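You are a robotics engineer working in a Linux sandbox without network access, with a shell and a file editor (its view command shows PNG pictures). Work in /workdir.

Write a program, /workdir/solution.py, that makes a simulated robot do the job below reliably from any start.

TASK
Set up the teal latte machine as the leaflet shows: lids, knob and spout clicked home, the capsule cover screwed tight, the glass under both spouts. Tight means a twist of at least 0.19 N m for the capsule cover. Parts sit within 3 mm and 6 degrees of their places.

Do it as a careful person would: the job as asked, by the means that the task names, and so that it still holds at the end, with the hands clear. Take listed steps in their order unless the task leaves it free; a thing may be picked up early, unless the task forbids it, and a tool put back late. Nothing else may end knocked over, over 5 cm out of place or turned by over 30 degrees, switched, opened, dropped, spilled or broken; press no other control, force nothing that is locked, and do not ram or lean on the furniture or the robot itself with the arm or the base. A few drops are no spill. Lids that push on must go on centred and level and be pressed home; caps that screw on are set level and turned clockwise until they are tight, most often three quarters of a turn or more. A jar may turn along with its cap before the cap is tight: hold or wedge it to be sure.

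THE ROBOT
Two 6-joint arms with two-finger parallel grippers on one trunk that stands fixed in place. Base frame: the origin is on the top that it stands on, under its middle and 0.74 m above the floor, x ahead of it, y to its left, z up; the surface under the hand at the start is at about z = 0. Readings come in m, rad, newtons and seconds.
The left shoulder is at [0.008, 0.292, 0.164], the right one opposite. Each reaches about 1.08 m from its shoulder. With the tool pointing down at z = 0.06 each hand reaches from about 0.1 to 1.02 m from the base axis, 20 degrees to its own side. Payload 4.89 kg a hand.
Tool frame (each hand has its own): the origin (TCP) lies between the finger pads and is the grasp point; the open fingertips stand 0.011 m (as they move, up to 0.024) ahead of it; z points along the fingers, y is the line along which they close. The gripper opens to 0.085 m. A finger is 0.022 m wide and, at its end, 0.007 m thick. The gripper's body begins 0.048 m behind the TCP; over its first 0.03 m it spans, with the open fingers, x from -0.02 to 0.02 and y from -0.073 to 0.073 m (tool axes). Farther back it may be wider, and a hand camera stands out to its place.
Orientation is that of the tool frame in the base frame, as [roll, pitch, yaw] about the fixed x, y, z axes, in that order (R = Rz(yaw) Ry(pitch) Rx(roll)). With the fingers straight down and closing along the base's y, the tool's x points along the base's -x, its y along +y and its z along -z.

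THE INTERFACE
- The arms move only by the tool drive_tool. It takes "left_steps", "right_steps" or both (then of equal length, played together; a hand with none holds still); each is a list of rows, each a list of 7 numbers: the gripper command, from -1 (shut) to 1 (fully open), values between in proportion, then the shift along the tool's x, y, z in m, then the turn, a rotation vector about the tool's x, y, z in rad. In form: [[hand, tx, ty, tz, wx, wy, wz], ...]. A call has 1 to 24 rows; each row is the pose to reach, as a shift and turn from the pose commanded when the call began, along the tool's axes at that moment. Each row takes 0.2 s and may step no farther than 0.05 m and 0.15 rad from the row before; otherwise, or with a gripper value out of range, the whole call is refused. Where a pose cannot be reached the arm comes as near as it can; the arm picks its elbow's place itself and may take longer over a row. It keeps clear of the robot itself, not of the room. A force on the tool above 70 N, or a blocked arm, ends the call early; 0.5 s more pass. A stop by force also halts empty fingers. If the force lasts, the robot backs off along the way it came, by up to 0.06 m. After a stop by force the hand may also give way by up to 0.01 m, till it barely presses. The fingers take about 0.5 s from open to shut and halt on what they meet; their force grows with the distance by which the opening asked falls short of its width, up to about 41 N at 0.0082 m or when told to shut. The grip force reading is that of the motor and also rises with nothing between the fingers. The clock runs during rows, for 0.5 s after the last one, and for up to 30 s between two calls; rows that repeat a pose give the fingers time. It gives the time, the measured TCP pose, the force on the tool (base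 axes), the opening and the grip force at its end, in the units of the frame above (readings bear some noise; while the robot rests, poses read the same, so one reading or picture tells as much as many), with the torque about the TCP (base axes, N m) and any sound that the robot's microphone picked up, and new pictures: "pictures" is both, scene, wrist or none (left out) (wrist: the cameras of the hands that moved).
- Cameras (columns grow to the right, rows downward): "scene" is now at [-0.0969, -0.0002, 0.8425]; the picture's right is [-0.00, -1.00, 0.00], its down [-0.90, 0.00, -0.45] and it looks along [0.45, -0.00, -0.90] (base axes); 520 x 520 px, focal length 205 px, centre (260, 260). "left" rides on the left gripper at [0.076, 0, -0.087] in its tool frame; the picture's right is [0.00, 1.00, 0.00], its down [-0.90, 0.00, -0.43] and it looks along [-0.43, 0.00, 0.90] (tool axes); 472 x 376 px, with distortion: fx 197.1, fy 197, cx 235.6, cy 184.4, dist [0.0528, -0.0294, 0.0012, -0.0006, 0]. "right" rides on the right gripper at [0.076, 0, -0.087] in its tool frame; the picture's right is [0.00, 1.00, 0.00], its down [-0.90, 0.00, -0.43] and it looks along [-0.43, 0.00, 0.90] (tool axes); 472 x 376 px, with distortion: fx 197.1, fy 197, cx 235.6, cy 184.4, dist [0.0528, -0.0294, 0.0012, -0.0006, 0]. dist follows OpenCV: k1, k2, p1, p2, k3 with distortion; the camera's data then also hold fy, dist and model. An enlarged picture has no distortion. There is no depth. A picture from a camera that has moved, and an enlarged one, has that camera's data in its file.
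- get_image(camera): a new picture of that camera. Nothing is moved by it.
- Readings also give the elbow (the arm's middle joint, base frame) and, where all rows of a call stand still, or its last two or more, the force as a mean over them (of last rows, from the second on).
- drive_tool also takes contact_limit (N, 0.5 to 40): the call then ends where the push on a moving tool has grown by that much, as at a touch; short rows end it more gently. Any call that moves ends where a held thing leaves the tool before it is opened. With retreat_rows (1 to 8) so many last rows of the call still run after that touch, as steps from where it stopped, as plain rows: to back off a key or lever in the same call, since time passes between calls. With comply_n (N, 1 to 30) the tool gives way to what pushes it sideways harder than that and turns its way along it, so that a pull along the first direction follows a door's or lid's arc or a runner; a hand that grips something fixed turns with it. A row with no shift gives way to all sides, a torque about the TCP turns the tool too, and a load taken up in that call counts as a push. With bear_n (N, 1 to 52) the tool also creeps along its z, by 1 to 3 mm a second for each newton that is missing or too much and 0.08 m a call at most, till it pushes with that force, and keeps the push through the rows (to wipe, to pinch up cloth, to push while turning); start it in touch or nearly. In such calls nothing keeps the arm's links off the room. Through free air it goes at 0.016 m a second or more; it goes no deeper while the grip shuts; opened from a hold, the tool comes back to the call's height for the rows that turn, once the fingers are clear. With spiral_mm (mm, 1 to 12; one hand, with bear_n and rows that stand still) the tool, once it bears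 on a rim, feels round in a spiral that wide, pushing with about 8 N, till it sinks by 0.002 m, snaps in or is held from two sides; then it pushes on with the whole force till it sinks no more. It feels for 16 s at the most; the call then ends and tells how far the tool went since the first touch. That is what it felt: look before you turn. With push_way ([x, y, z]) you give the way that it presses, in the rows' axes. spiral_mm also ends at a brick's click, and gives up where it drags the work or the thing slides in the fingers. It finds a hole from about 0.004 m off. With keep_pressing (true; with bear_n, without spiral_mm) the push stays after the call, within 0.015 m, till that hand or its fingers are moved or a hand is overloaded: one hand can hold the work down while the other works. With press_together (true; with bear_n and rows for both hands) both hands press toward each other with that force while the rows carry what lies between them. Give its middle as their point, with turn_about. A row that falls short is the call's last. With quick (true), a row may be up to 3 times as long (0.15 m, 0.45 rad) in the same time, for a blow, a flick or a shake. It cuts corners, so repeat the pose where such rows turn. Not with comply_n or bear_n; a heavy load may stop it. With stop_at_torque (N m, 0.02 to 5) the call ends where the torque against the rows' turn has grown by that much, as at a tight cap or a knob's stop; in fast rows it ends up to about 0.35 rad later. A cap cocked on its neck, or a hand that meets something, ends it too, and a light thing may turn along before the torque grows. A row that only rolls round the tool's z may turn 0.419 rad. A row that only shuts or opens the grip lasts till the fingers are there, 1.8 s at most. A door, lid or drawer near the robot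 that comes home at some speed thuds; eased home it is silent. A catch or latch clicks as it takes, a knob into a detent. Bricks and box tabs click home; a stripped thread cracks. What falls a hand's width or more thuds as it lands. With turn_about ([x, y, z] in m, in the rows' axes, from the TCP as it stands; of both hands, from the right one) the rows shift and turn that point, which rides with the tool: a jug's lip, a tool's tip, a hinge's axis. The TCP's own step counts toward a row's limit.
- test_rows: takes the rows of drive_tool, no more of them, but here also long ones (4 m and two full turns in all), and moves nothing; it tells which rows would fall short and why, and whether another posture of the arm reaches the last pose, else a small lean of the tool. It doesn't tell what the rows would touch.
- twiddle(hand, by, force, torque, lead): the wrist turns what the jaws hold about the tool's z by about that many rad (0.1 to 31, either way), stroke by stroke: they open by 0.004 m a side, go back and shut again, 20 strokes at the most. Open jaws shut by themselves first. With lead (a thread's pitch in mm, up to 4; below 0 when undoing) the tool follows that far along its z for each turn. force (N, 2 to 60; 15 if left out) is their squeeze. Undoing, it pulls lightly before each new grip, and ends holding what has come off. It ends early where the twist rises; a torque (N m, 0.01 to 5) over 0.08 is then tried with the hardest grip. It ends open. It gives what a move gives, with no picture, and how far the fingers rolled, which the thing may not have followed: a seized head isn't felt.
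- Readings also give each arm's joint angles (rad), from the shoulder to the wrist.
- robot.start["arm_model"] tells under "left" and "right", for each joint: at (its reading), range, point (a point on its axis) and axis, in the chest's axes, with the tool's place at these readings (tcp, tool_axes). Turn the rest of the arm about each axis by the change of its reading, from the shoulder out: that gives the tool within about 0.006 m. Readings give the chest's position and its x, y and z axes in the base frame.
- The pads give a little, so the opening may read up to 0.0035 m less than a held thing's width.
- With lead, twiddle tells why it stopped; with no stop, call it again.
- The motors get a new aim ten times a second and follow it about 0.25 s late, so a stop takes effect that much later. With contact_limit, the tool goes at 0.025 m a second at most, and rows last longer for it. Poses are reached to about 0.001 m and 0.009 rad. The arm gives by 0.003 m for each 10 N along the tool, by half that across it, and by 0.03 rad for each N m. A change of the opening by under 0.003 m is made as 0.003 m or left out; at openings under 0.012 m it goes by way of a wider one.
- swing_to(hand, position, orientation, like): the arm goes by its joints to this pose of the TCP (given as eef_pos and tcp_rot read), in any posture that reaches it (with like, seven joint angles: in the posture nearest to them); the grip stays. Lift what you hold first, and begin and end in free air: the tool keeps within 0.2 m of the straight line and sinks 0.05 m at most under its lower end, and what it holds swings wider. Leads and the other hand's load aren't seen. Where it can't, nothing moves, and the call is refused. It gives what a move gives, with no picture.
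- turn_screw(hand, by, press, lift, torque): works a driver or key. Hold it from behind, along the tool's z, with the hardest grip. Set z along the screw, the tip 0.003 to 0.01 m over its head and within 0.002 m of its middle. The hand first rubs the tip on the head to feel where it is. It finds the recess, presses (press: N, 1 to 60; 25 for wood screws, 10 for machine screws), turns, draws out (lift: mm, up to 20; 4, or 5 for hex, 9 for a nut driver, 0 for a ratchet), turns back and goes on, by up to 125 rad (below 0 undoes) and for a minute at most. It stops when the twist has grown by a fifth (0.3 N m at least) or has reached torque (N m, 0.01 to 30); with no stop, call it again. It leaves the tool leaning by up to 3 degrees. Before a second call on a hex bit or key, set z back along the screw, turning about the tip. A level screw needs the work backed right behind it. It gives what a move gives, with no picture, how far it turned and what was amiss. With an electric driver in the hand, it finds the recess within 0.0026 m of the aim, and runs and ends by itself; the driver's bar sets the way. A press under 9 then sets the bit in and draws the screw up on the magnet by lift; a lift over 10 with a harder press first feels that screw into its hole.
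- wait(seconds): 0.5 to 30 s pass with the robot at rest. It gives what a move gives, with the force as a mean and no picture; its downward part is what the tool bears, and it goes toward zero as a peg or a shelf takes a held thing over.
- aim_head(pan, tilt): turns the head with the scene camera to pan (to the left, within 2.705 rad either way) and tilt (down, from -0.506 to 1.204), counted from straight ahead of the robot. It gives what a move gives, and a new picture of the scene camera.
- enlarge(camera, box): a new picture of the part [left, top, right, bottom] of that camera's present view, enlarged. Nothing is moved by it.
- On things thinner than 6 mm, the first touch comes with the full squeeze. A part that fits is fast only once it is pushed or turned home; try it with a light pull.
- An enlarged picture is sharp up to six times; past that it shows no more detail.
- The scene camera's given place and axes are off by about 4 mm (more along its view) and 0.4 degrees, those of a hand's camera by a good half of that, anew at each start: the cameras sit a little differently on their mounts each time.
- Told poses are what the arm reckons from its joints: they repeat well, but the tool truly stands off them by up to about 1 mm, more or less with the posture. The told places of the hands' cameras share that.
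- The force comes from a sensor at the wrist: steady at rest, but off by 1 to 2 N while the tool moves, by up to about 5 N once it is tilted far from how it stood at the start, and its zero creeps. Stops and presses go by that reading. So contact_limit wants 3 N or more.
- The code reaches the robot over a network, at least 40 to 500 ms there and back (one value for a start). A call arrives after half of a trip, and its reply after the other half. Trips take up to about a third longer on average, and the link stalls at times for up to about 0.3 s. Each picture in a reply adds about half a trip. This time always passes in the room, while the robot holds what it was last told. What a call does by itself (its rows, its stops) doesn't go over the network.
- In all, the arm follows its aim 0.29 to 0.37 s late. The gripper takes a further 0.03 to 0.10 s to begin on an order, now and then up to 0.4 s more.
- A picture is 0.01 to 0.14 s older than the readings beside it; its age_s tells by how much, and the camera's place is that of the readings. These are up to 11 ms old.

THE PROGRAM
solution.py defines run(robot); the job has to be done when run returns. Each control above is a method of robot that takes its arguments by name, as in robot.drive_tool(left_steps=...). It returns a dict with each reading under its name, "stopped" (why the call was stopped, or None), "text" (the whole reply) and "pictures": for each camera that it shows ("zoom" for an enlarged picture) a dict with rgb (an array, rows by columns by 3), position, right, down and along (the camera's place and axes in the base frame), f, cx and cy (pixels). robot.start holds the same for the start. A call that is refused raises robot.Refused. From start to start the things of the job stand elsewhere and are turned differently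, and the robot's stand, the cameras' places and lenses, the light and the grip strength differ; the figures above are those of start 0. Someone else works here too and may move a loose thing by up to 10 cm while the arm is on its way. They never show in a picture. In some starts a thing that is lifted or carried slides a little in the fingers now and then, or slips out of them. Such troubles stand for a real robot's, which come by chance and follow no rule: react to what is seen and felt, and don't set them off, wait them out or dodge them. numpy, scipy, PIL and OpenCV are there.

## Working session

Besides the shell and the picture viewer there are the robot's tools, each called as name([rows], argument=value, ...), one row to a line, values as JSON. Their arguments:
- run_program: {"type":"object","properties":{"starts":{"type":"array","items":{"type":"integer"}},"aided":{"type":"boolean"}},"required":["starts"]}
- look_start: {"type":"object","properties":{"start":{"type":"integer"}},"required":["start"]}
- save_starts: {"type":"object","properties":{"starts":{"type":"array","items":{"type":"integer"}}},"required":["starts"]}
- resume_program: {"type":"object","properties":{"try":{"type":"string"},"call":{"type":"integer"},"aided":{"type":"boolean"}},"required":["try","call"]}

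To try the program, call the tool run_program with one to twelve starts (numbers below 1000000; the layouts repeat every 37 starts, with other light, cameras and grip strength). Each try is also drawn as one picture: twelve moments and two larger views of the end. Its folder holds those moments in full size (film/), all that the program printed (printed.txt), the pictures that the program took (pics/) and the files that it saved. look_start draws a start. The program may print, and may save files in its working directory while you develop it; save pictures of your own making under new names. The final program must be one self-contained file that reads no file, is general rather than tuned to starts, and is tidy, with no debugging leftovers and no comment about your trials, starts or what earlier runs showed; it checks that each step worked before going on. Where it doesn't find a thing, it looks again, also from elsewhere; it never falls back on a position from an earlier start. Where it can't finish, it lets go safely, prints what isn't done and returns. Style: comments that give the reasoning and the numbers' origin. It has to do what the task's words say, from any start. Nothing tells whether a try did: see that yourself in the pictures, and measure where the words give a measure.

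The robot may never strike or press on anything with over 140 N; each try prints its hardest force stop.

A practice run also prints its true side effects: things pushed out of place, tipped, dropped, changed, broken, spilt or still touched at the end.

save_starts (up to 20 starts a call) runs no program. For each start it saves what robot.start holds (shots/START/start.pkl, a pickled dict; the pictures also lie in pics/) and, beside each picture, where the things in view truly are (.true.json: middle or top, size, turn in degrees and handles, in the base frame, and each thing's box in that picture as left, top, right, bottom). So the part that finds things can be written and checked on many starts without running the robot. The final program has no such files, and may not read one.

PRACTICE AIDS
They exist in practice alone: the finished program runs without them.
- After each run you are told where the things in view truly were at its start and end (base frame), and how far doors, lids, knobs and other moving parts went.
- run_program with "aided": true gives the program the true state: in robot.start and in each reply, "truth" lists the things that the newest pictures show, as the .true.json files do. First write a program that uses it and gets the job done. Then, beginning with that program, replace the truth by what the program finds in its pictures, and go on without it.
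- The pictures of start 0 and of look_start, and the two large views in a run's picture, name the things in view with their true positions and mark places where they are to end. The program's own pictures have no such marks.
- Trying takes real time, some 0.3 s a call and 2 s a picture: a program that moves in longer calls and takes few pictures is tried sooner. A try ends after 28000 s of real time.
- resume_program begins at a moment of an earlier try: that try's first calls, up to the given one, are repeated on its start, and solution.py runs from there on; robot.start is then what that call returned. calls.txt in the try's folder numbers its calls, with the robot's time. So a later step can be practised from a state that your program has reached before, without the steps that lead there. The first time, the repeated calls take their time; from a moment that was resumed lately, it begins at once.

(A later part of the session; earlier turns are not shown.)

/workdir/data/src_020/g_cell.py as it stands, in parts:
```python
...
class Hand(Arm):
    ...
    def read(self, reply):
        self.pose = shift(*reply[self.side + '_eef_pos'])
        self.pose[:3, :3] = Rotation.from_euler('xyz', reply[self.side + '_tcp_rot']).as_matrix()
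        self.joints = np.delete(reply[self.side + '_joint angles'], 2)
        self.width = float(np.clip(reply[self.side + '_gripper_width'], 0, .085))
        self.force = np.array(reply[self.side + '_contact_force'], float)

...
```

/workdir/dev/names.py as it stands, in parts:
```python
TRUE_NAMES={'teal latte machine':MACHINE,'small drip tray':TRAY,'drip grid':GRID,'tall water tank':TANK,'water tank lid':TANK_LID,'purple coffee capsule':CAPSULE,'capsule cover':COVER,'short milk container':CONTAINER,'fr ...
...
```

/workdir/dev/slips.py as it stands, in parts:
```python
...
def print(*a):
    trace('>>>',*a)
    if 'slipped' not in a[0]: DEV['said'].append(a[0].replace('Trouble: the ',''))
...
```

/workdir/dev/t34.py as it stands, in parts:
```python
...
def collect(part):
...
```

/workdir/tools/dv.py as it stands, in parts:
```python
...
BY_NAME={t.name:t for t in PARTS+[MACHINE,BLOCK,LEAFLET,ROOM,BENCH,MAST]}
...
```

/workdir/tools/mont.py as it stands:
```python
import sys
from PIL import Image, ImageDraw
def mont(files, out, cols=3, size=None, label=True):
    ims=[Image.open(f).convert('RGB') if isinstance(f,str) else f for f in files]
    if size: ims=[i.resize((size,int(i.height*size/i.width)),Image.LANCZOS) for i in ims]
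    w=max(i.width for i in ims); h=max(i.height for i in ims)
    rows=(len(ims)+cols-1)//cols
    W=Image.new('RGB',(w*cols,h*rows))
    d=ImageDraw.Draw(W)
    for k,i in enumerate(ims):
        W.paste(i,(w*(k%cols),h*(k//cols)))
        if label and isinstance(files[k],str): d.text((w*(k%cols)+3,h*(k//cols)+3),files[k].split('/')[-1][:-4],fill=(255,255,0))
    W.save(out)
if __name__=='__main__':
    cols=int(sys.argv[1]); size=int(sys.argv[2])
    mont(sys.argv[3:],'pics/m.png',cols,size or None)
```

```bash
cd /workdir && grep -v "review" runs/024_start59/trace.txt | awk '/SPILL milk container/{f=1} f' | head -60 | cut -c1-200; grep -l "identify water tank.*lean 90\|identify milk container.*lean 90\|identify water tank.*lean 180\|identify milk container.*lean 180" runs/*/trace.txt; ls -la runs/024_start55/log.pkl runs/024_start59/log.pkl; df -h /workdir | tail -1
```

```text
#477 == SPILL milk container put row 8 of 17 at [ 401.6 -154.1  218. ]
#478 t=876 == lose milk container 
>>> TRUTH MOVED frothing lid [0.4, -0.171, 0.015] -> [0.397, -0.165, 0.015] tilt 0
    landed milk container from z218 -> [470, -314, 38] foot 0 tilt 90
>>> Trouble: the milk container has slipped out of the fingers.
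#480 t=890 == back_off
    #486 search 1 rests, 1 views, 0.9 s
        0.83 leaflet [572.31  80.41   0.  ] lean 0 vs truth [-1.69  0.41  0.  ] 0.1
        0.83 leaflet [572.31  80.41   0.  ] lean 0 vs truth [-1.69  0.41  0.  ] 0.1
        0.61 leaflet [570.45 250.52   0.  ] lean 0 vs truth [ -3.55 170.52   0.  ] 0.0
#488 t=900 == tiles
    #494 search 6 rests, 7 views, 10.8 s
        0.49 milk container [ 499.71 -353.18   37.5 ] lean 90 vs truth [ 29.71 -39.18  37.5 ] 78.0
        0.41 milk container [ 444.08 -276.92   37.5 ] lean 90 vs truth [-25.92  37.08  37.5 ] 77.6
        0.39 milk container [ 388.35 -407.31   37.5 ] lean 90 vs truth [-81.65 -93.31  37.5 ] -10.9
        0.38 milk container [ 540.   -291.81   37.5 ] lean 90 vs truth [70.   22.19 37.5 ] -11.8
        0.37 milk container [ 540.29 -292.04   37.5 ] lean 90 vs truth [70.29 21.96 37.5 ] -11.9
        0.35 milk container [ 466.62 -306.32   95.  ] lean 180 vs truth [-3.38  7.68 95.  ] 77.2
        0.33 milk container [480.43 235.84  37.5 ] lean 90 vs truth [ 10.43 549.84  37.5 ] -24.6
        0.31 milk container [472.19 232.22  37.5 ] lean 90 vs truth [  2.19 546.22  37.5 ] -24.6
        0.31 milk container [494.33 227.08  37.5 ] lean 90 vs truth [ 24.33 541.08  37.5 ] -32.9
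        0.31 milk container [ 395.16 -405.85   27.  ] lean 90 vs truth [-74.84 -91.85  27.  ] 78.0
        0.31 milk container [ 459.15 -313.78    0.  ] lean 0 vs truth [-10.85   0.22   0.  ] 77.5
        0.31 milk container [ 467.5  -308.49   95.  ] lean 180 vs truth [-2.5   5.51 95.  ] 73.2
        0.30 milk container [ 426.61 -370.86   37.5 ] lean 90 vs truth [-43.39 -56.86  37.5 ] -14.6
    #495 identify milk container -> 0.74 milk container [ 498.09 -352.58   37.5 ] lean 90 vs truth [ 28.09 -38.58  37.5 ] 77.5
#495 t=900 == take milk container [right cost 6.2 tilt 45 w 54]
    #498 identify milk container -> 0.75 milk container [ 498.36 -352.37   37.5 ] lean 90 vs truth [ 28.36 -38.37  37.5 ] 77.6
    #498 measure milk container met 0.85 moved [ 0.26  0.21 -1.09] [-0.14 -0.01 -0.  ] vs truth [ 28.36 -38.37  36.41] 63.5
    #498 measure milk container met 0.84 moved [-0.28 -1.03 -0.91] [ 1.23 -0.02 -0.  ] vs truth [ 28.34 -38.31  36.59] 74.9
    #498 measure milk container met 0.46 moved [ 1.99 -0.04  0.38] [ 1.6  -0.02 -0.03] vs truth [-26.42  38.67  37.88] 27.5
    #498 measure milk container met 0.44 moved [ 0.32  0.53 -0.09] [-0.    0.24  0.  ] vs truth [-58.95 -28.92  26.91] 77.2
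    #498 measure milk container met 0.37 moved [-0.46  0.11 -0.02] [-0.    0.28 -0.  ] vs truth [50.62 42.61 26.98] 77.3
    #498 measure milk container met 0.32 moved [ 2.57 -2.38  0.23] [-0.04 -0.    0.07] vs truth [-9.82 15.85 95.23] -12.8
    #498 measure milk container met 0.85 moved [ 0.25  0.23 -1.03] [-0.13 -0.01 -0.  ] vs truth [ 28.35 -38.35  36.47] 69.1
    #501 measure milk container met 0.82 moved [ 0.21 -0.06 -0.44] [-0.21 -0.03 -0.  ] vs truth [ 28.56 -38.41  37.06] 73.3
    #508 measure_load milk container met 0.81 moved [ 0.87  0.57 -0.12] [-0.29 -0.07  0.19] vs truth [ 28.25 -38.16  38.24] -52.2
    #513 search 1 rests, 1 views, 0.9 s
        0.82 leaflet [572.31  80.5    0.  ] lean 0 vs truth [-1.69  0.5   0.  ] 0.1
        0.62 leaflet [570.59 168.37   0.  ] lean 0 vs truth [-3.41 88.37  0.  ] 0.2
        0.52 leaflet [ 572.55 -169.21    0.  ] lean 0 vs truth [  -1.45 -249.21    0.  ] 0.7
#513 t=944 == hand_on milk container [right cost 6.2 tilt 45 w 54] 
#513 t=944 == put milk container [right cost 4.6 tilt 45 w 54]
    #516 measure_load milk container met 0.88 moved [0.37 0.08 0.48] [ 0.03 -0.98 -0.36] vs truth [0.48 0.67 0.93] -0.4
    #517 whole met 0.69 x [ 0.18  0.02 -0.57 -0.    0.01 -0.08]
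    #517 whole met 0.69 x [ 0.18  0.02 -0.57 -0.    0.01 -0.08]
    #517 whole met 0.70 x [ 0.18  0.02 -0.57 -0.    0.01 -0.08]
    #517 whole met 0.69 x [ 0.18  0.02 -0.57 -0.    0.01 -0.08]
    #517 measure_seat machine met 0.76 moved [ 0.02  0.06 -0.04] [-0.    0.01 -0.  ] vs truth [ 0.75  0.09 -0.93] -0.1
    #523 t=979 drive_tool right p=[317.9 -26.7  97.9] F=[-0.3 -0.5  0.7] M=[ 0.07 -0.19 -0.1 ] w=53.9 ff=46.9 stopped in row 15 (right hand): TOUCH
    milk container: load - goal [0.36 0.45 1.24] F=[-0.3 -0.5  0.7]
#525 t=983 == finish right milk container 
    #526 check milk container met 0.65 moved [ 0.33 -0.68 -0.28] [-0.05  0.01 -0.84] vs truth [ 1.23 -1.69 -0.14] -1.0
    #531 search 1 rests, 1 views, 0.9 s
        0.83 leaflet [572.39  80.38   0.  ] lean 0 vs truth [-1.61  0.38  0.  ] 0.1
        0.63 leaflet [570.79 168.34   0.  ] lean 0 vs truth [-3.21 88.34  0.  ] 0.2
        0.52 leaflet [ 572.57 -169.21    0.  ] lean 0 vs truth [  -1.43 -249.21    0.  ] 0.6
#531 t=983 == take frothing lid [right cost 4.3 tilt 0 w 55]
    #535 measure frothing lid met 0.95 moved [-4.45  5.6   0.04] [0.   0.06 1.39] vs truth [0.43 0.07 0.04] 0.3
    #538 measure frothing lid met 0.93 moved [0.06 0.02 0.12] [-0.    0.09  0.03] vs truth [0.49 0.11 0.12] 0.3
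runs/016_start154/trace.txt
runs/016_start157/trace.txt
runs/017_start194/trace.txt
runs/020_start232/trace.txt
runs/024_start49/trace.txt
runs/024_start53/trace.txt
runs/024_start55/trace.txt
runs/024_start59/trace.txt
-rw-r--r-- 1 agent agent 316994659 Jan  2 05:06 runs/024_start55/log.pkl
-rw-r--r-- 1 agent agent 278027911 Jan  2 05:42 runs/024_start59/log.pkl
/dev/vda        252G   16G   66G  20% /
```

```bash
cd /workdir && cat dev/names.py && cat > dev/v1.py <<'E'
exec(open('/workdir/tools/dv.py').read())
import gc
ims=[];keep=[]
for run,ns,name in (('024_start55',(281,285,288,295,307,321),'water tank'),('024_start59',(495,498,501,508,516,526),'milk container')):
    L=pickle.load(open(f'runs/{run}/log.pkl','rb'))
    L=[p for p in L if p['n']<700]
    pickle.dump(L,open(f'runs/{run}/log.pkl','wb'))
    for p in L:
        if p['n'] in ns:
            rgb=cv2.imdecode(p['rgb'],cv2.IMREAD_UNCHANGED)
            ims.append(Image.fromarray(rgb)); print(p['n'],rgb.shape,[ (t['centre'],t['tilt'],t.get('foot_top_z')) for k,t in p['truth'].items() if TRUE_NAMES.get(k) is BY_NAME[name]])
    del L; gc.collect()
mont(ims,'pics/m.png',4,470)
E
python3 dev/v1.py
```

```text
TRUE_NAMES={'teal latte machine':MACHINE,'small drip tray':TRAY,'drip grid':GRID,'tall water tank':TANK,'water tank lid':TANK_LID,'purple coffee capsule':CAPSULE,'capsule cover':COVER,'short milk container':CONTAINER,'frothing lid':FROTHING_LID,'suction tube':TUBE,'froth knob':KNOB,'milk spout':SPOUT,'latte glass':GLASS,'drying block':BLOCK,'leaflet':LEAFLET}
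def true_places(truth):
    out={}
    for t in truth:
        th=TRUE_NAMES.get(t['name'])
        if th is None: continue
        z=0 if th in (LEAFLET,MACHINE,BLOCK) else t['foot_top_z'][0]
        P=standing(*t['centre'][:2],t['yaw']*DEG,z)
        if th is SPOUT: P=standing(*t['centre'][:2],t['yaw']*DEG,t['centre'][2])@turn(y=-t['tilt']*DEG)@shift(.024,0,-.015)
        out[th]=P
    if BLOCK not in out and TUBE in out:
        out[BLOCK]=out[TUBE]@inv(IN_BLOCK[TUBE]); out[BLOCK][2,3]=0
    if LEAFLET in out: out[ROOM]=out[LEAFLET]
    return out
281 (376, 472, 3) [([0.358, 0.43, 0.043], 90, [0.0, 0.085])]
285 (376, 472, 3) [([0.358, 0.43, 0.043], 90, [0.0, 0.085])]
288 (376, 472, 3) [([0.358, 0.43, 0.043], 90, [0.0, 0.085])]
295 (376, 472, 3) [([0.357, 0.43, 0.113], 90, [0.071, 0.156])]
307 (376, 472, 3) [([0.297, 0.074, 0.133], 180, [0.062, 0.203])]
321 (376, 472, 3) [([0.298, 0.075, 0.082], 180, [0.012, 0.152])]
495 (376, 472, 3) [([0.47, -0.314, 0.038], 90, [0.0, 0.075])]
498 (376, 472, 3) [([0.47, -0.314, 0.038], 90, [0.0, 0.075])]
501 (376, 472, 3) [([0.47, -0.314, 0.038], 90, [0.0, 0.075])]
508 (376, 472, 3) [([0.47, -0.315, 0.104], 90, [0.066, 0.142])]
516 (376, 472, 3) [([0.317, -0.014, 0.11], 179, [0.062, 0.158])]
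526 (376, 472, 3) [([0.317, -0.013, 0.06], 180, [0.012, 0.107])]
```

View /workdir/pics/m.png

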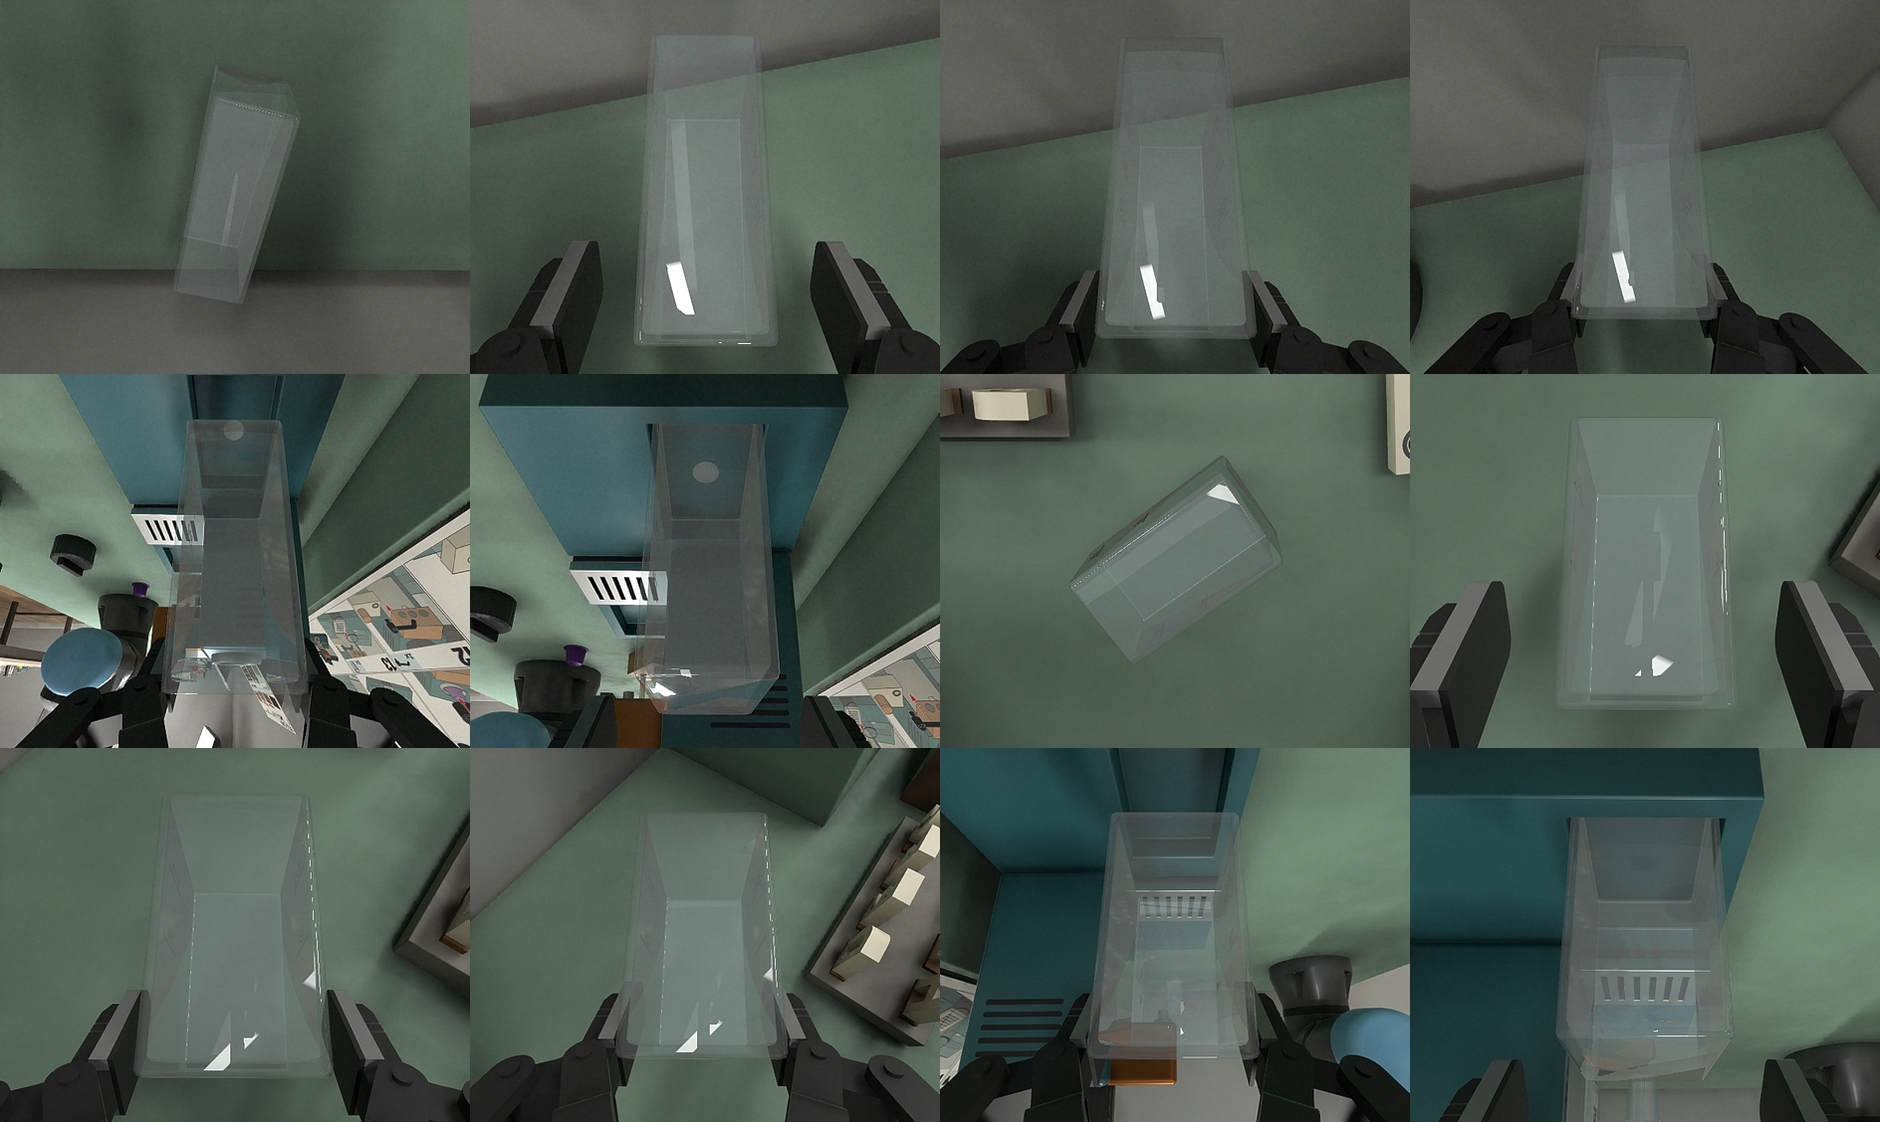

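```bash
cd /workdir && for r in 016_start154 016_start157 017_start194 020_start232 024_start49 024_start53 024_start55 024_start59; do echo == $r $(ls -la runs/$r/log.pkl | awk '{print $5}'); grep -E "identify (water tank|milk container).*lean (90|180)|(measure_load|check) (water tank|milk container)|== take (water tank|milk container)" runs/$r/trace.txt | cut -c1-150 | head -14; done
```

```text
== 016_start154 57427497
#44 t=112 == take water tank [left cost 1.3 tilt 0 w 54]
    #58 measure_load water tank met 0.82 moved [ 0.15 -0.09 -0.28] [0.11 0.26 0.17] vs truth [ 0.63 -0.61  0.13] 0.0
    #72 measure_load water tank met 0.85 moved [0.37 0.08 0.18] [-0.09 -0.04  0.08] vs truth [0.16 0.33 0.6 ] -0.0
    #82 check water tank met 0.89 moved [ 0.55 -0.41 -1.09] [0.02 0.24 0.08] vs truth [ 0.37  0.44 -0.25] 0.2
#246 t=374 == take milk container [left cost 8.2 tilt -45 w 54 BENCH]
    #256 measure_load milk container met 0.88 moved [ 0.4  -0.18 -0.04] [ 0.04  0.02 -0.11] vs truth [ 0.49  0.35 -0.64] 0.3
    #260 measure_load milk container met 0.65 moved [-0.2   0.06  0.21] [-0.02 -0.02  0.03] vs truth [-32.99 -32.47  40.08] -37.6
    #277 identify milk container -> 0.77 milk container [432.68 393.58  37.5 ] lean 90 vs truth [32.68 34.58 37.5 ] 0.7
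#277 t=434 == take milk container [left cost 3.1 tilt 90 w 54 BENCH]
    #289 identify milk container -> 0.40 milk container [406.09 368.99  37.5 ] lean 90 vs truth [-32.91 -33.01  37.5 ] 0.6
    #291 identify milk container -> 0.50 milk container [404.7 368.9  37.5] lean 90 vs truth [-34.3 -33.1  37.5] 0.3
#291 t=457 == take milk container [left cost 4.1 tilt -90 w 54 BENCH]
    #304 measure_load milk container met 0.56 moved [-0.66  0.12  0.86] [-0.    0.03 -0.01] vs truth [-32.84 -33.87  38.26] -69.8
    #316 measure_load milk container met 0.60 moved [ 0.09 -0.18  0.06] [-0.1  -0.03 -0.04] vs truth [-47.09   0.35  38.5 ] -14.7
== 016_start157 137033122
#546 t=660 == take water tank [left cost 1.2 tilt -45 w 54 BENCH]
    #559 measure_load water tank met 0.84 moved [0.5  0.16 0.01] [0.05 0.04 0.08] vs truth [-0.81 -0.61  0.21] 0.5
    #563 measure_load water tank met 0.57 moved [-0.   -0.13  0.  ] [ 0.05 -0.01 -0.09] vs truth [-0.23 69.17 43.62] 70.1
    #582 identify water tank -> 0.41 water tank [547.34 450.79  27.  ] lean 90 vs truth [106.34  49.79  27.  ] 0.2
    #583 identify water tank -> 0.38 water tank [449.2  490.87  27.  ] lean 90 vs truth [ 8.2  89.87 27.  ] 90.0
    #584 identify water tank -> 0.63 water tank [440.56 470.8   42.5 ] lean 90 vs truth [-0.44 69.8  42.5 ] -0.2
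    #586 identify water tank -> 0.61 water tank [440.35 471.32  42.5 ] lean 90 vs truth [-0.65 70.32 42.5 ] -0.2
#586 t=993 == take water tank [left cost 1.3 tilt 45 w 54]
    #600 measure_load water tank met 0.73 moved [-0.65  0.36  0.06] [-0.01 -0.05  0.11] vs truth [-0.21 68.79 43.01] 9.3
    #613 measure_load water tank met 0.75 moved [0.84 2.69 3.5 ] [ 0.33 -0.04 -0.22] vs truth [-0.02  2.51  3.6 ] -0.3
    #621 measure_load water tank met 0.78 moved [ 0.16 -2.89 -0.82] [ 0.12 -1.75  0.39] vs truth [-0.49  0.88  3.35] 0.4
    #629 measure_load water tank met 0.80 moved [-0.36 -1.73  0.89] [-0.19 -0.55 -0.01] vs truth [-0.7   1.89  3.48] -0.5
    #637 measure_load water tank met 0.80 moved [-0.26 -1.6   0.9 ] [-0.13 -0.54 -0.02] vs truth [-1.32  2.81  4.8 ] -0.2
    #645 measure_load water tank met 0.82 moved [-0.67  5.41 -4.22] [-0.28  2.46 -0.34] vs truth [-0.91  5.27  1.25] -0.1
== 017_start194 68432122
#132 t=234 == take water tank [left cost 1.6 tilt 0 w 54]
    #146 measure_load water tank met 0.57 moved [ 0.27 -0.04  0.54] [-0.13  0.08  0.03] vs truth [0.34 0.22 0.93] 0.5
    #158 measure_load water tank met 0.69 moved [0.19 0.38 0.36] [-0.14 -0.02 -0.11] vs truth [ 1.06 -0.23  0.39] 0.2
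    #165 check water tank met 0.71 moved [ 0.21 -0.66 -0.16] [-0.13  0.31  0.08] vs truth [ 0.85 -0.74  0.76] 0.2
#287 t=482 == take milk container [right cost 2.6 tilt 15 w 54]
    #298 measure_load milk container met 0.73 moved [-0.47 -0.07 -0.3 ] [ 0.38 -0.24 -0.19] vs truth [-1.58  0.17 -0.2 ] 0.1
    #308 identify milk container -> 0.24 milk container [ 561.26 -336.22   37.5 ] lean 90 vs truth [73.26 97.78 37.5 ] 90.0
#317 t=515 == take milk container [right cost 3.8 tilt -15 w 54]
    #328 measure_load milk container met 0.81 moved [ 0.26 -0.23 -0.15] [-0.05  0.03 -0.08] vs truth [-1.3   0.19  0.15] 0.2
    #335 measure_load milk container met 0.72 moved [ 0.08 -0.25  0.03] [ 0.03  0.1  -0.2 ] vs truth [-0.31 -0.26 -0.39] 0.0
    #345 check milk container met 0.84 moved [-0.49 -0.55 -2.42] [ 0.51  0.45 -0.25] vs truth [-1.43 -1.36 -1.32] -0.2
== 020_start232 48652690
#47 t=124 == take milk container [right cost 2.7 tilt 15 w 54]
#70 t=154 == take milk container [left cost 3.2 tilt -15 w 54]
    #81 measure_load milk container met 0.88 moved [-0.34  0.15 -0.01] [-0.15 -0.19  0.18] vs truth [-1.59  1.58  0.75] 0.0
    #99 identify milk container -> 0.23 milk container [199.52 -79.79  37.5 ] lean 90 vs truth [-17.48   7.21  38.5 ] 0.3
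    #110 identify milk container -> 0.39 milk container [ 255.01 -102.76   37.5 ] lean 90 vs truth [ 38.01 -15.76  38.5 ] -1.2
    #111 identify milk container -> 0.39 milk container [ 254.97 -102.68   37.5 ] lean 90 vs truth [ 37.97 -15.68  38.5 ] -1.2
    #112 identify milk container -> 0.31 milk container [498.03 319.52  27.  ] lean 90 vs truth [281.03 406.52  28.  ] -70.5
    #113 identify milk container -> 0.30 milk container [509.13 311.81  37.5 ] lean 90 vs truth [292.13 398.81  38.5 ] -69.2
    #114 identify milk container -> 0.31 milk container [220.98 -87.63  95.  ] lean 180 vs truth [ 3.98 -0.63 96.  ] 0.5
    #117 identify milk container -> 0.42 milk container [155.53 -79.38  27.  ] lean 90 vs truth [-61.47   7.62  28.  ] -89.6
    #118 identify milk container -> 0.32 milk container [ 251.61 -112.79   37.5 ] lean 90 vs truth [ 34.61 -25.79  38.5 ] -9.3
    #119 identify milk container -> 0.44 milk container [155.71 -78.97  27.  ] lean 90 vs truth [-61.29   8.03  28.  ] -89.8
    #120 identify milk container -> 0.45 milk container [155.68 -78.94  27.  ] lean 90 vs truth [-61.32   8.06  28.  ] -89.8
    #126 identify milk container -> 0.36 milk container [238.26 -99.33  37.5 ] lean 90 vs truth [ 21.26 -12.33  38.5 ] -3.6
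== 024_start49 80202466
#200 t=428 == take water tank [left cost 3.2 tilt 0 w 54]
    #212 measure_load water tank met 0.71 moved [ 0.58 -0.22  0.88] [-0.28  0.31 -0.06] vs truth [0.16 1.51 1.19] 0.2
    #236 identify water tank -> 0.27 water tank [347.92 394.56  27.  ] lean 90 vs truth [-77.08 112.56  27.  ] 87.6
    #245 identify water tank -> 0.29 water tank [409.64 377.22  42.5 ] lean 90 vs truth [-15.36  95.22  42.5 ] 18.8
    #250 identify water tank -> 0.49 water tank [599.46 272.8   42.5 ] lean 90 vs truth [174.46  -9.2   42.5 ] -88.1
    #252 identify water tank -> 0.36 water tank [610.49 257.69  27.  ] lean 90 vs truth [185.49 -24.31  27.  ] 1.9
    #254 identify water tank -> 0.47 water tank [611.16 272.96  42.5 ] lean 90 vs truth [186.16  -9.04  42.5 ] -88.0
#342 t=715 == take milk container [right cost 3.5 tilt 15 w 54]
    #352 measure_load milk container met 0.70 moved [-0.94  0.54  0.58] [0.08 0.42 0.11] vs truth [-0.56  1.03  0.43] 0.5
    #363 measure_load milk container met 0.72 moved [ 0.12 -0.06 -0.04] [0.08 0.07 0.02] vs truth [ 1.37 -0.22  0.04] 0.5
    #369 check milk container met 0.71 moved [ 0.35 -0.19 -1.16] [ 0.23  0.26 -0.24] vs truth [ 0.87  0.27 -0.31] -0.4
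== 024_start53 110231691
#281 t=555 == take water tank [left cost 3.4 tilt 0 w 54]
    #292 measure_load water tank met 0.79 moved [ 0.43 -0.25 -0.44] [ 0.05 -0.29 -0.09] vs truth [-0.46 -0.43  0.47] 0.6
    #305 measure_load water tank met 0.83 moved [-0.05 -0.13  0.16] [ 0.01 -0.03 -0.06] vs truth [-0.51 -0.23  0.03] 0.0
    #314 check water tank met 0.81 moved [-0.2  -0.99 -1.4 ] [ 0.06 -0.66  0.1 ] vs truth [-0.69 -2.39 -0.81] 0.3
#440 t=880 == take milk container [right cost 3.6 tilt 15 w 54]
    #450 measure_load milk container met 0.58 moved [-0.21  0.6   0.02] [ 0.25 -0.1  -0.13] vs truth [-0.52  0.88 -0.11] -0.6
    #477 identify milk container -> 0.26 milk container [ 467.4  -223.58   27.  ] lean 90 vs truth [121.4  -43.58  28.  ] 6.4
    #478 identify milk container -> 0.27 milk container [ 366.15 -144.81   37.5 ] lean 90 vs truth [20.15 35.19 38.5 ] 8.8
    #479 identify milk container -> 0.26 milk container [ 375.56 -131.92   37.5 ] lean 90 vs truth [29.56 48.08 38.5 ] 6.5
    #526 identify milk container -> 0.31 milk container [ 46.5  357.29  37.5 ] lean 90 vs truth [-299.5   537.29   38.5 ] -21.4
    #548 identify milk container -> 0.27 milk container [ 469.82 -221.22   27.  ] lean 90 vs truth [123.82 -41.22  28.  ] 6.4
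    #549 identify milk container -> 0.25 milk container [ 376.14 -132.57   37.5 ] lean 90 vs truth [30.14 47.43 38.5 ] 6.3
    #550 identify milk container -> 0.27 milk container [ 376.23 -132.33   37.5 ] lean 90 vs truth [30.23 47.67 38.5 ] 6.3
    #553 identify milk container -> 0.28 milk container [ 411.   -206.98   27.  ] lean 90 vs truth [ 65.   -26.98  28.  ] -49.1
== 024_start55 68833107
#241 t=413 == take water tank [right cost 3.6 tilt 0 w 54]
    #253 measure_load water tank met 0.62 moved [ 0.32  0.24 -0.06] [-0.04 -0.26 -0.26] vs truth [ 0.6   0.31 -0.02] -0.3
    #270 identify water tank -> 0.21 water tank [341.88 272.7   27.  ] lean 90 vs truth [ -16.12 -157.3    27.  ] -72.9
    #281 identify water tank -> 0.57 water tank [372.8  498.32  42.5 ] lean 90 vs truth [14.8  68.32 42.5 ] -0.0
#281 t=484 == take water tank [left cost 5.5 tilt 45 w 54]
    #285 identify water tank -> 0.76 water tank [373.26 497.93  42.5 ] lean 90 vs truth [15.26 67.93 42.5 ] -0.2
    #295 measure_load water tank met 0.77 moved [0.02 0.33 0.16] [ 0.01  0.11 -0.05] vs truth [15.93 67.84 42.64] 13.7
    #307 measure_load water tank met 0.86 moved [ 0.4  -0.09  0.78] [ 0.09 -0.96 -0.13] vs truth [-0.01  0.06  1.29] -0.5
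    #311 measure_load water tank met 0.88 moved [-0.07 -0.07 -0.05] [-0.04 -0.04  0.1 ] vs truth [-0.73  0.9   0.96] -0.1
    #321 check water tank met 0.58 moved [ 0.29  0.86 -0.7 ] [ 0.14 -0.03 -1.22] vs truth [-0.53  0.7  -0.18] -1.3
#4772 t=6232 == take milk container [right cost 5.2 tilt 15 w 54]
    #4782 measure_load milk container met 0.54 moved [ 0.45 -0.   -0.16] [-0.19 -0.25  0.19] vs truth [ 0.2   0.49 -0.57] 0.3
    #4790 measure_load milk container met 0.61 moved [ 0.11 -0.02  0.22] [-0.05 -0.17 -0.03] vs truth [ 0.04  0.16 -0.35] 0.5
    #4800 check milk container met 0.65 moved [-0.37 -0.56 -1.63] [-0.19  0.98 -0.23] vs truth [ 0.07 -0.47 -1.05] 0.6
== 024_start59 93055727
#236 t=449 == take water tank [left cost 2.1 tilt 0 w 54]
    #246 measure_load water tank met 0.75 moved [ 0.12 -0.06  0.73] [-0.35 -0.43  0.  ] vs truth [ 0.69 -1.02  0.71] 0.2
    #260 measure_load water tank met 0.73 moved [0.03 0.42 0.5 ] [ 0.04  0.2  -0.06] vs truth [-0.13  1.39  1.21] 0.1
    #268 measure_load water tank met 0.80 moved [-0.44 -0.09 -0.05] [-0.14 -0.02 -0.22] vs truth [-0.62  0.14  1.36] -0.5
    #278 check water tank met 0.74 moved [ 0.56 -0.66 -0.33] [ 0.17 -0.57  0.15] vs truth [ 0.31 -0.65  0.66] 0.2
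#459 t=850 == take milk container [right cost 3.6 tilt 15 w 54]
    #469 measure_load milk container met 0.62 moved [ 0.19  0.14 -0.41] [ 0.18 -0.09  0.05] vs truth [ 0.85  0.34 -0.62] 0.4
    #495 identify milk container -> 0.74 milk container [ 498.09 -352.58   37.5 ] lean 90 vs truth [ 28.09 -38.58  37.5 ] 77.5
#495 t=900 == take milk container [right cost 6.2 tilt 45 w 54]
    #498 identify milk container -> 0.75 milk container [ 498.36 -352.37   37.5 ] lean 90 vs truth [ 28.36 -38.37  37.5 ] 77.6
    #508 measure_load milk container met 0.81 moved [ 0.87  0.57 -0.12] [-0.29 -0.07  0.19] vs truth [ 28.25 -38.16  38.24] -52.2
    #516 measure_load milk container met 0.88 moved [0.37 0.08 0.48] [ 0.03 -0.98 -0.36] vs truth [0.48 0.67 0.93] -0.4
    #526 check milk container met 0.65 moved [ 0.33 -0.68 -0.28] [-0.05  0.01 -0.84] vs truth [ 1.23 -1.69 -0.14] -1.0
```

```bash
cd /workdir && cat src/g_cell.py; for s in 49 54; do grep -v "review" runs/024_start$s/trace.txt | awk '/SPILL suction tube/{f=1} f' | head -24 | cut -c1-170; done
```

```text
# -------------------------------------------------------------- the robot

class Trouble(Exception):
    """A step has not worked; the text tells what was seen or felt."""


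class Hand(Arm):
    """An arm with its latest readings, its camera, and what it holds: (part, its pose in the tool)."""

    def __init__(self, side, start):
        super().__init__(start['arm_model'][side]['point'][0])
        self.side = side
        self.opening = .085
        self.load = None
        self.read(start)
        self.camera = Camera(start['pictures'][side], self.pose)

    def read(self, reply):
        self.pose = shift(*reply[self.side + '_eef_pos'])
        self.pose[:3, :3] = Rotation.from_euler('xyz', reply[self.side + '_tcp_rot']).as_matrix()
        self.joints = np.delete(reply[self.side + '_joint angles'], 2)
        self.width = float(np.clip(reply[self.side + '_gripper_width'], 0, .085))
        self.force = np.array(reply[self.side + '_contact_force'], float)

    @property
    def load_pose(self):
        return self.pose @ self.load[1]

    @property
    def pads_yaw(self):
        """The heading of the pads' faces, across the line along which they close."""
        return math.atan2(-self.pose[0, 1], self.pose[1, 1])

    def carrying_to(self, pose):
        """The tool pose that brings the load to this pose."""
        return pose @ inv(self.load[1])


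class Camera:
    """A camera's lens and whole picture, and how it rides on its carrier: as told, and the correction to that."""

    def __init__(self, picture, carrier):
        self.whole = {key: picture[key] for key in ('rgb', 'f', 'cx', 'cy')}
        told = shift(*picture['position'])
        told[:3, :3] = Rotation.from_matrix(np.transpose([picture[k] for k in ('right', 'down', 'along')])).as_matrix()
        self.on_carrier = inv(carrier) @ told
        self.mount = np.zeros(6)


def eased(length):
    """Stops from 0 to 1 along a way that is this many full steps long, slower at both ends.

    The last stop comes twice: the arm lags by a third of a second, and readings are wanted at rest.
    """
    speeds = [min(1., .35 * (k + 1)) for k in range(int(length / 2) + 3)]
    count = next(n for n in range(1, len(speeds) + 1) if 2 * sum(speeds[:n]) >= length)
    steps = np.array(speeds[:count] + speeds[count - 1::-1] + [0])
    return np.cumsum(steps) / steps.sum()


class Cell:
    """The robot, and where the things are thought to be."""

    def __init__(self, robot):
        self.robot = robot
        self.hands = [Hand('left', robot.start), Hand('right', robot.start)]
        self.scene = Camera(robot.start['pictures']['scene'], np.eye(4))
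        self.places = {BENCH: np.eye(4), MAST: np.eye(4)}
        self.seated = []
        # The parts that have fallen at some time, and so may lie in any attitude.
        self.dropped = set()
        # (thing, pose) for where a missing thing may be: still to be looked at, and looked at in vain.
        self.hunches, self.tried = [], []
        # Where to search first. The arms' feet hide most from the scene camera.
        self.trail = [hand.base * hand.mirror for hand in self.hands]
        # Whether the part in work has clicked home or has been screwed tight.
        self.fast = False
        # After one hard stop, every move is made slowly and ends at a touch.
        self.wary = False

    def call(self, control, **arguments):
        try:
            reply = getattr(self.robot, control)(**arguments)
        except self.robot.Refused as refusal:
            raise Trouble(f'{control} was refused: {refusal}') from refusal
        for hand in self.hands:
            if hand.side + '_eef_pos' in reply:
                hand.read(reply)
        self.fast |= 'snap' in reply['text']
        self.wary |= 'passed its limit' in str(reply['stopped'])
        for hand in self.hands:
            stop = str(hand.side + '_steps' in arguments and reply['stopped'])
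            hand.margin += .012 * ('on something' in stop)
            # Shut on a load, the fingers stand some 8 mm wider than they are asked to.
            if hand.load and ('left the tool' in stop or hand.width < hand.opening + MM):
                part, pose, hand.load = hand.load[0], hand.load_pose, None
                # It has fallen into its seat, if it was over that, or else onto the bench.
                seat = self.places[part.host] @ part.seat if part.host in self.places else np.eye(4)
                over = norm(seat[:2, 3] - pose[:2, 3]) < .03
                self.dropped.add(part)
                self.lose(part, standing(*pose[:2, 3], yaw_of(pose), over * seat[2, 3]))
                raise Trouble(f'the {part.name} has slipped out of the fingers')
        return reply

    def other(self, hand):
        return self.hands[hand is self.hands[0]]

    def missing(self):
        held = [hand.load[0] for hand in self.hands if hand.load]
        return [thing for thing in (MACHINE, BLOCK, *PARTS) if thing not in (*self.places, *self.seated, *held)]

    def attitudes(self, things):
        """(thing, rest, span of headings) for each way in which these things may stand or lie.

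        Much looks nearly the same turned by half, so each half turn counts as a way of its own.
        """
        return [(thing, rest, (start, min(start + math.pi, last))) for thing in things
                for rest, (first, last) in thing.rests + thing.falls * (thing in self.dropped)
                for start in np.arange(first, max(last, first + DEG), math.pi)]

    def lose(self, thing, pose):
        """Give up a thing's place, with those of the parts on it, and search from this pose on."""
        stuck = [part for part in IN_BLOCK if part not in self.seated]
        for lost in (thing, *{MACHINE: self.seated, BLOCK: stuck}.get(thing, ())):
            self.places.pop(lost, None)
        self.hunches.append((thing, pose))
        self.trail = [pose[:3, 3]]

    def open_hunches(self):
        """The hunches that are still worth a look; the block's holes count among them."""
        holes = [(part, self.places[BLOCK] @ hole) for part, hole in IN_BLOCK.items()
                 if BLOCK in self.places and part not in self.dropped]
        return [(thing, pose) for thing, pose in holes + self.hunches
                if thing in self.missing() and vacant(thing, pose, self.places)
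                and not any(other is thing and alike(thing, pose, there) for other, there in self.tried)]

    def with_seated(self, places):
        """Add to these places those of the parts that sit on the machine."""
        for part in self.seated:
            if part.host in places:
                places.setdefault(part, places[part.host] @ part.seat)
        return places

    def space(self, hand, beside=True):
        """The hand's room among all that is known or suspected, with the other arm beside it or not."""
        places = self.with_seated({**dict(self.open_hunches()[::-1]), **self.places})
        return Space(hand, places, self.other(hand), self.other(hand).joints if beside else None)

    def drive(self, hand, poses, **options):
        """Play these tool poses as rows. Gives the last reply, at the first stop at the latest."""
        origin = hand.pose
        for first in range(0, len(poses), 24):
            steps = [inv(origin) @ pose for pose in poses[first:first + 24]]
            rows = [[hand.opening / .0425 - 1, *map(float, step[:3, 3]), *map(float, rotvec(step))] for step in steps]
            reply = self.call('drive_tool', **{hand.side + '_steps': rows}, **options)
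            if reply['stopped']:
                break
            origin = origin @ steps[-1]
        return reply

    def line(self, hand, goal, step=.02, **options):
        """Go straight to the goal, by at most this step (m) a row."""
        way = inv(hand.pose) @ goal
        length = max(norm(way[:3, 3]) / step, norm(rotvec(way)) / .1)
        return self.drive(hand, [between(hand.pose, goal, share) for share in eased(length)], **options)

    def go(self, hand, goal, step=.02, **options):
        """Go straight to the goal, where nothing should be in the way."""
        self.arrive(hand, goal, self.line(hand, goal, step, **(self.guard() | options)))

    def guard(self):
        """15 N is well above what the wrist's sensor is off by in a tilted, moving hand."""
        return dict(contact_limit=15) if self.wary else {}

    def arrive(self, hand, goal, reply):
        if reply['stopped']:
            raise Trouble(f'the {hand.side} hand was {reply["stopped"].split(";")[0]}')
        if norm(hand.pose[:3, 3] - goal[:3, 3]) > .01:
            raise Trouble(f'the {hand.side} hand fell short of its goal')

    def settle(self, hand, goal, point=(0, 0, 0), within=.2 * MM):
        """Work off what the joints' play leaves between the goal and this point of the tool."""
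        for _ in range(4):
            if norm((apply(goal, point) - apply(hand.pose, point))[:2]) < within:
                break
            self.go(hand, goal)

    def jaws(self, hand, opening):
        hand.opening = float(np.clip(opening, 0, .085))
        self.drive(hand, [hand.pose] * 2)

    def route(self, hand, joints, patience=200):
        """While a thing's place isn't known, the hand keeps above the tallest."""
        return self.space(hand).route(hand.joints, joints, hand.width, hand.load, .25 * bool(self.missing()), patience)

    def gets_to(self, hand, postures):
        """Go to the first of these postures to which there is a free way, and tell whether there was one."""
        for joints in postures:
            if np.abs(joints - hand.joints).max() < .01:
                return True
            if (way := self.route(hand, joints)) is not None:
                self.follow(hand, way, self.guard())
                return True
        return False

    def travel(self, hand, goal, feeling=0.):
        """Go to this tool pose by a way that is clear of everything. The planner has found one before, by chance.

        Within the distance 'feeling' of the goal the hand goes slowly and stops at a touch.
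        """
        way = self.route(hand, hand.solve(goal)[0], 1000)
        if way is None:
            raise Trouble(f'no free way for the {hand.side} hand')
        points = hand.links(way)[0][:, :3, 3]
        near = np.argmax(np.linalg.norm(points - points[-1], axis=1) < feeling) if feeling else len(way)
        for stretch, guard in ((way[:near + 1], self.guard()), (way[near:], dict(contact_limit=8))):
            if len(stretch) > 1:
                self.follow(hand, stretch, guard)

    def follow(self, hand, way, guard):
        poses = hand.links(way)[0]
        # Rows may step 0.05 m and 0.15 rad; a load is carried more gently.
        lengths = [max(norm(b[:3, 3] - a[:3, 3]) / (.03 if hand.load else .04), norm(rotvec(inv(a) @ b)) / .125)
                   for a, b in zip(poses, poses[1:])]
        along = np.r_[0, np.cumsum(lengths)]
        stops = eased(along[-1]) * along[-1]
        rows = hand.links(np.transpose([np.interp(stops, along, q) for q in way.T]))[0]
        self.arrive(hand, poses[-1], self.drive(hand, rows, **guard))

    def outlook(self, hand, joints=None, picture=None):
        """What this hand's camera (None: the scene camera) has in sight, as the arm stands or with these joints.

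        Without a picture it serves to work out what would show.
        """
        camera, carrier, shapes, balls = hand.camera if hand else self.scene, np.eye(4), [], []
        for each in self.hands:
            supposed = each is hand and joints is not None
            poses, links = each.links(joints if supposed else each.joints)
            pose = poses[0] if supposed else each.pose
            carrier = pose if each is hand else carrier
            balls.append(np.c_[links[0], each.RADII])
            shapes.append((hand_shape(round(each.width, 3)), pose))
            if each.load:
                shapes.append((each.load[0].shape, pose @ each.load[1]))
        return View(picture or camera.whole, carrier @ camera.on_carrier, camera.mount,
                    self.places, shapes, np.vstack(balls))

    def look(self, hand, points, margin=.012):
        """A picture by this hand's camera (None: the scene camera), enlarged to these points and a margin (m)."""
        view = self.outlook(hand)
        in_camera = apply(inv(view.pose), points)
        pixels, pad = view.pixels(in_camera), margin * view.f / max(in_camera[:, 2].min(), .05)
        low, high = np.clip(pixels.min(0) - pad, 0, view.size), np.clip(pixels.max(0) + pad, 0, view.size)
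        # Enlarging by more than six shows no more detail.
        span = view.size * np.clip(((high - low) / view.size).max(), 1 / 6, 1)
        corner = np.clip((low + high - span) / 2, 0, view.size - span)
        box = [int(round(edge)) for edge in (*corner, *(corner + span))]
        reply = self.call('enlarge', camera=hand.side if hand else 'scene', box=box)
        return self.outlook(hand, picture=reply['pictures']['zoom'])
#432 == SPILL suction tube put row 2 of 9 at [ 278.3 -144.2  237.3]
#433 t=849 == lose suction tube 
    landed suction tube from z237 -> [241, -204, 69] foot 6 tilt 3
>>> Trouble: the suction tube has slipped out of the fingers.
#435 t=860 == back_off
    #441 search 1 rests, 1 views, 0.8 s
        0.85 leaflet [577.41  72.15   0.  ] lean 0 vs truth [-1.59  0.15  0.  ] -0.1
        0.61 leaflet [573.6  242.47   0.  ] lean 0 vs truth [ -5.4  170.47   0.  ] -0.3
        0.58 leaflet [578.91 -97.98   0.  ] lean 0 vs truth [  -0.09 -169.98    0.  ] -0.0
    #442 identify suction tube -> 0.42 suction tube [ 274.59 -148.59    0.  ] lean 0 vs truth [33.59 55.41 -6.  ] 0.0
#442 t=860 == go_and_see right suction tube  
    #444 identify suction tube -> 0.22 suction tube [ 289.4  -109.44    4.33] lean 88 vs truth [48.4  94.56 -1.67] -0.0
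#446 t=873 == tiles
    #452 search 2 rests, 7 views, 4.7 s
        0.54 suction tube [383.31 319.23   4.33] lean 88 vs truth [142.31 523.23  -1.67] 0.0
        0.51 suction tube [389.47 306.42   4.33] lean 88 vs truth [148.47 510.42  -1.67] 0.0
        0.50 suction tube [378.1  330.18   4.33] lean 88 vs truth [137.1  534.18  -1.67] -0.0
        0.50 suction tube [339.23 245.11   4.33] lean 88 vs truth [ 98.23 449.11  -1.67] -0.0
        0.48 suction tube [424.82 229.69   4.33] lean 88 vs truth [183.82 433.69  -1.67] 0.0
        0.48 suction tube [425.21 229.19   4.33] lean 88 vs truth [184.21 433.19  -1.67] -0.0
        0.46 suction tube [377.26 350.88   4.33] lean 88 vs truth [136.26 554.88  -1.67] 0.0
        0.45 suction tube [435.17 206.65   4.33] lean 88 vs truth [194.17 410.65  -1.67] -0.0
        0.44 suction tube [421.74 236.47   4.33] lean 88 vs truth [180.74 440.47  -1.67] -0.0
        0.42 suction tube [417.02 246.9    4.33] lean 88 vs truth [176.02 450.9   -1.67] 0.0
#596 == SPILL suction tube put row 5 of 9 at [ 325.4 -177.9  281.5]
#597 t=1270 == lose suction tube 
    landed suction tube from z282 -> [303, -239, 69] foot 6 tilt 5
>>> Trouble: the suction tube has slipped out of the fingers.
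#599 t=1279 == back_off
    #605 search 1 rests, 1 views, 0.6 s
        0.86 leaflet [619.79  21.09   0.  ] lean 0 vs truth [-0.21  0.09  0.  ] 0.5
        0.86 leaflet [619.79  21.09   0.  ] lean 0 vs truth [-0.21  0.09  0.  ] 0.5
#605 t=1279 == go_and_see right suction tube  
    #607 identify suction tube -> 0.37 suction tube [ 324.96 -129.02    4.33] lean 88 vs truth [ 21.96 109.98  -1.67] 0.0
    #608 identify suction tube -> 0.34 suction tube [ 323.99 -124.31    4.33] lean 88 vs truth [ 20.99 114.69  -1.67] 0.0
#608 t=1286 == go_and_see right suction tube  
    #610 identify suction tube -> 0.38 suction tube [ 324.47 -128.92    4.33] lean 88 vs truth [ 21.47 110.08  -1.67] -0.0
#613 t=1311 == tiles
    #619 search 8 rests, 7 views, 10.5 s
        0.47 suction tube [410.07 182.87   4.33] lean 88 vs truth [107.07 421.87  -1.67] 0.0
        0.45 suction tube [ 271.51 -225.14    4.33] lean 88 vs truth [-31.49  13.86  -1.67] -0.0
        0.44 suction tube [531.74 232.7    4.33] lean 88 vs truth [228.74 471.7   -1.67] -0.0
        0.43 suction tube [ 388.85 -280.47    4.33] lean 88 vs truth [ 85.85 -41.47  -1.67] 0.0
        0.41 suction tube [401.32 179.69   4.33] lean 88 vs truth [ 98.32 418.69  -1.67] 0.0
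        0.41 suction tube [391.8  176.23   4.33] lean 88 vs truth [ 88.8  415.23  -1.67] -0.0
        0.39 suction tube [223.63 628.73   4.33] lean 88 vs truth [-79.37 867.73  -1.67] -0.0
        0.39 suction tube [505.88 216.96   4.33] lean 88 vs truth [202.88 455.96  -1.67] 0.0
        0.38 suction tube [498.72 214.48   4.33] lean 88 vs truth [195.72 453.48  -1.67] 0.0
```

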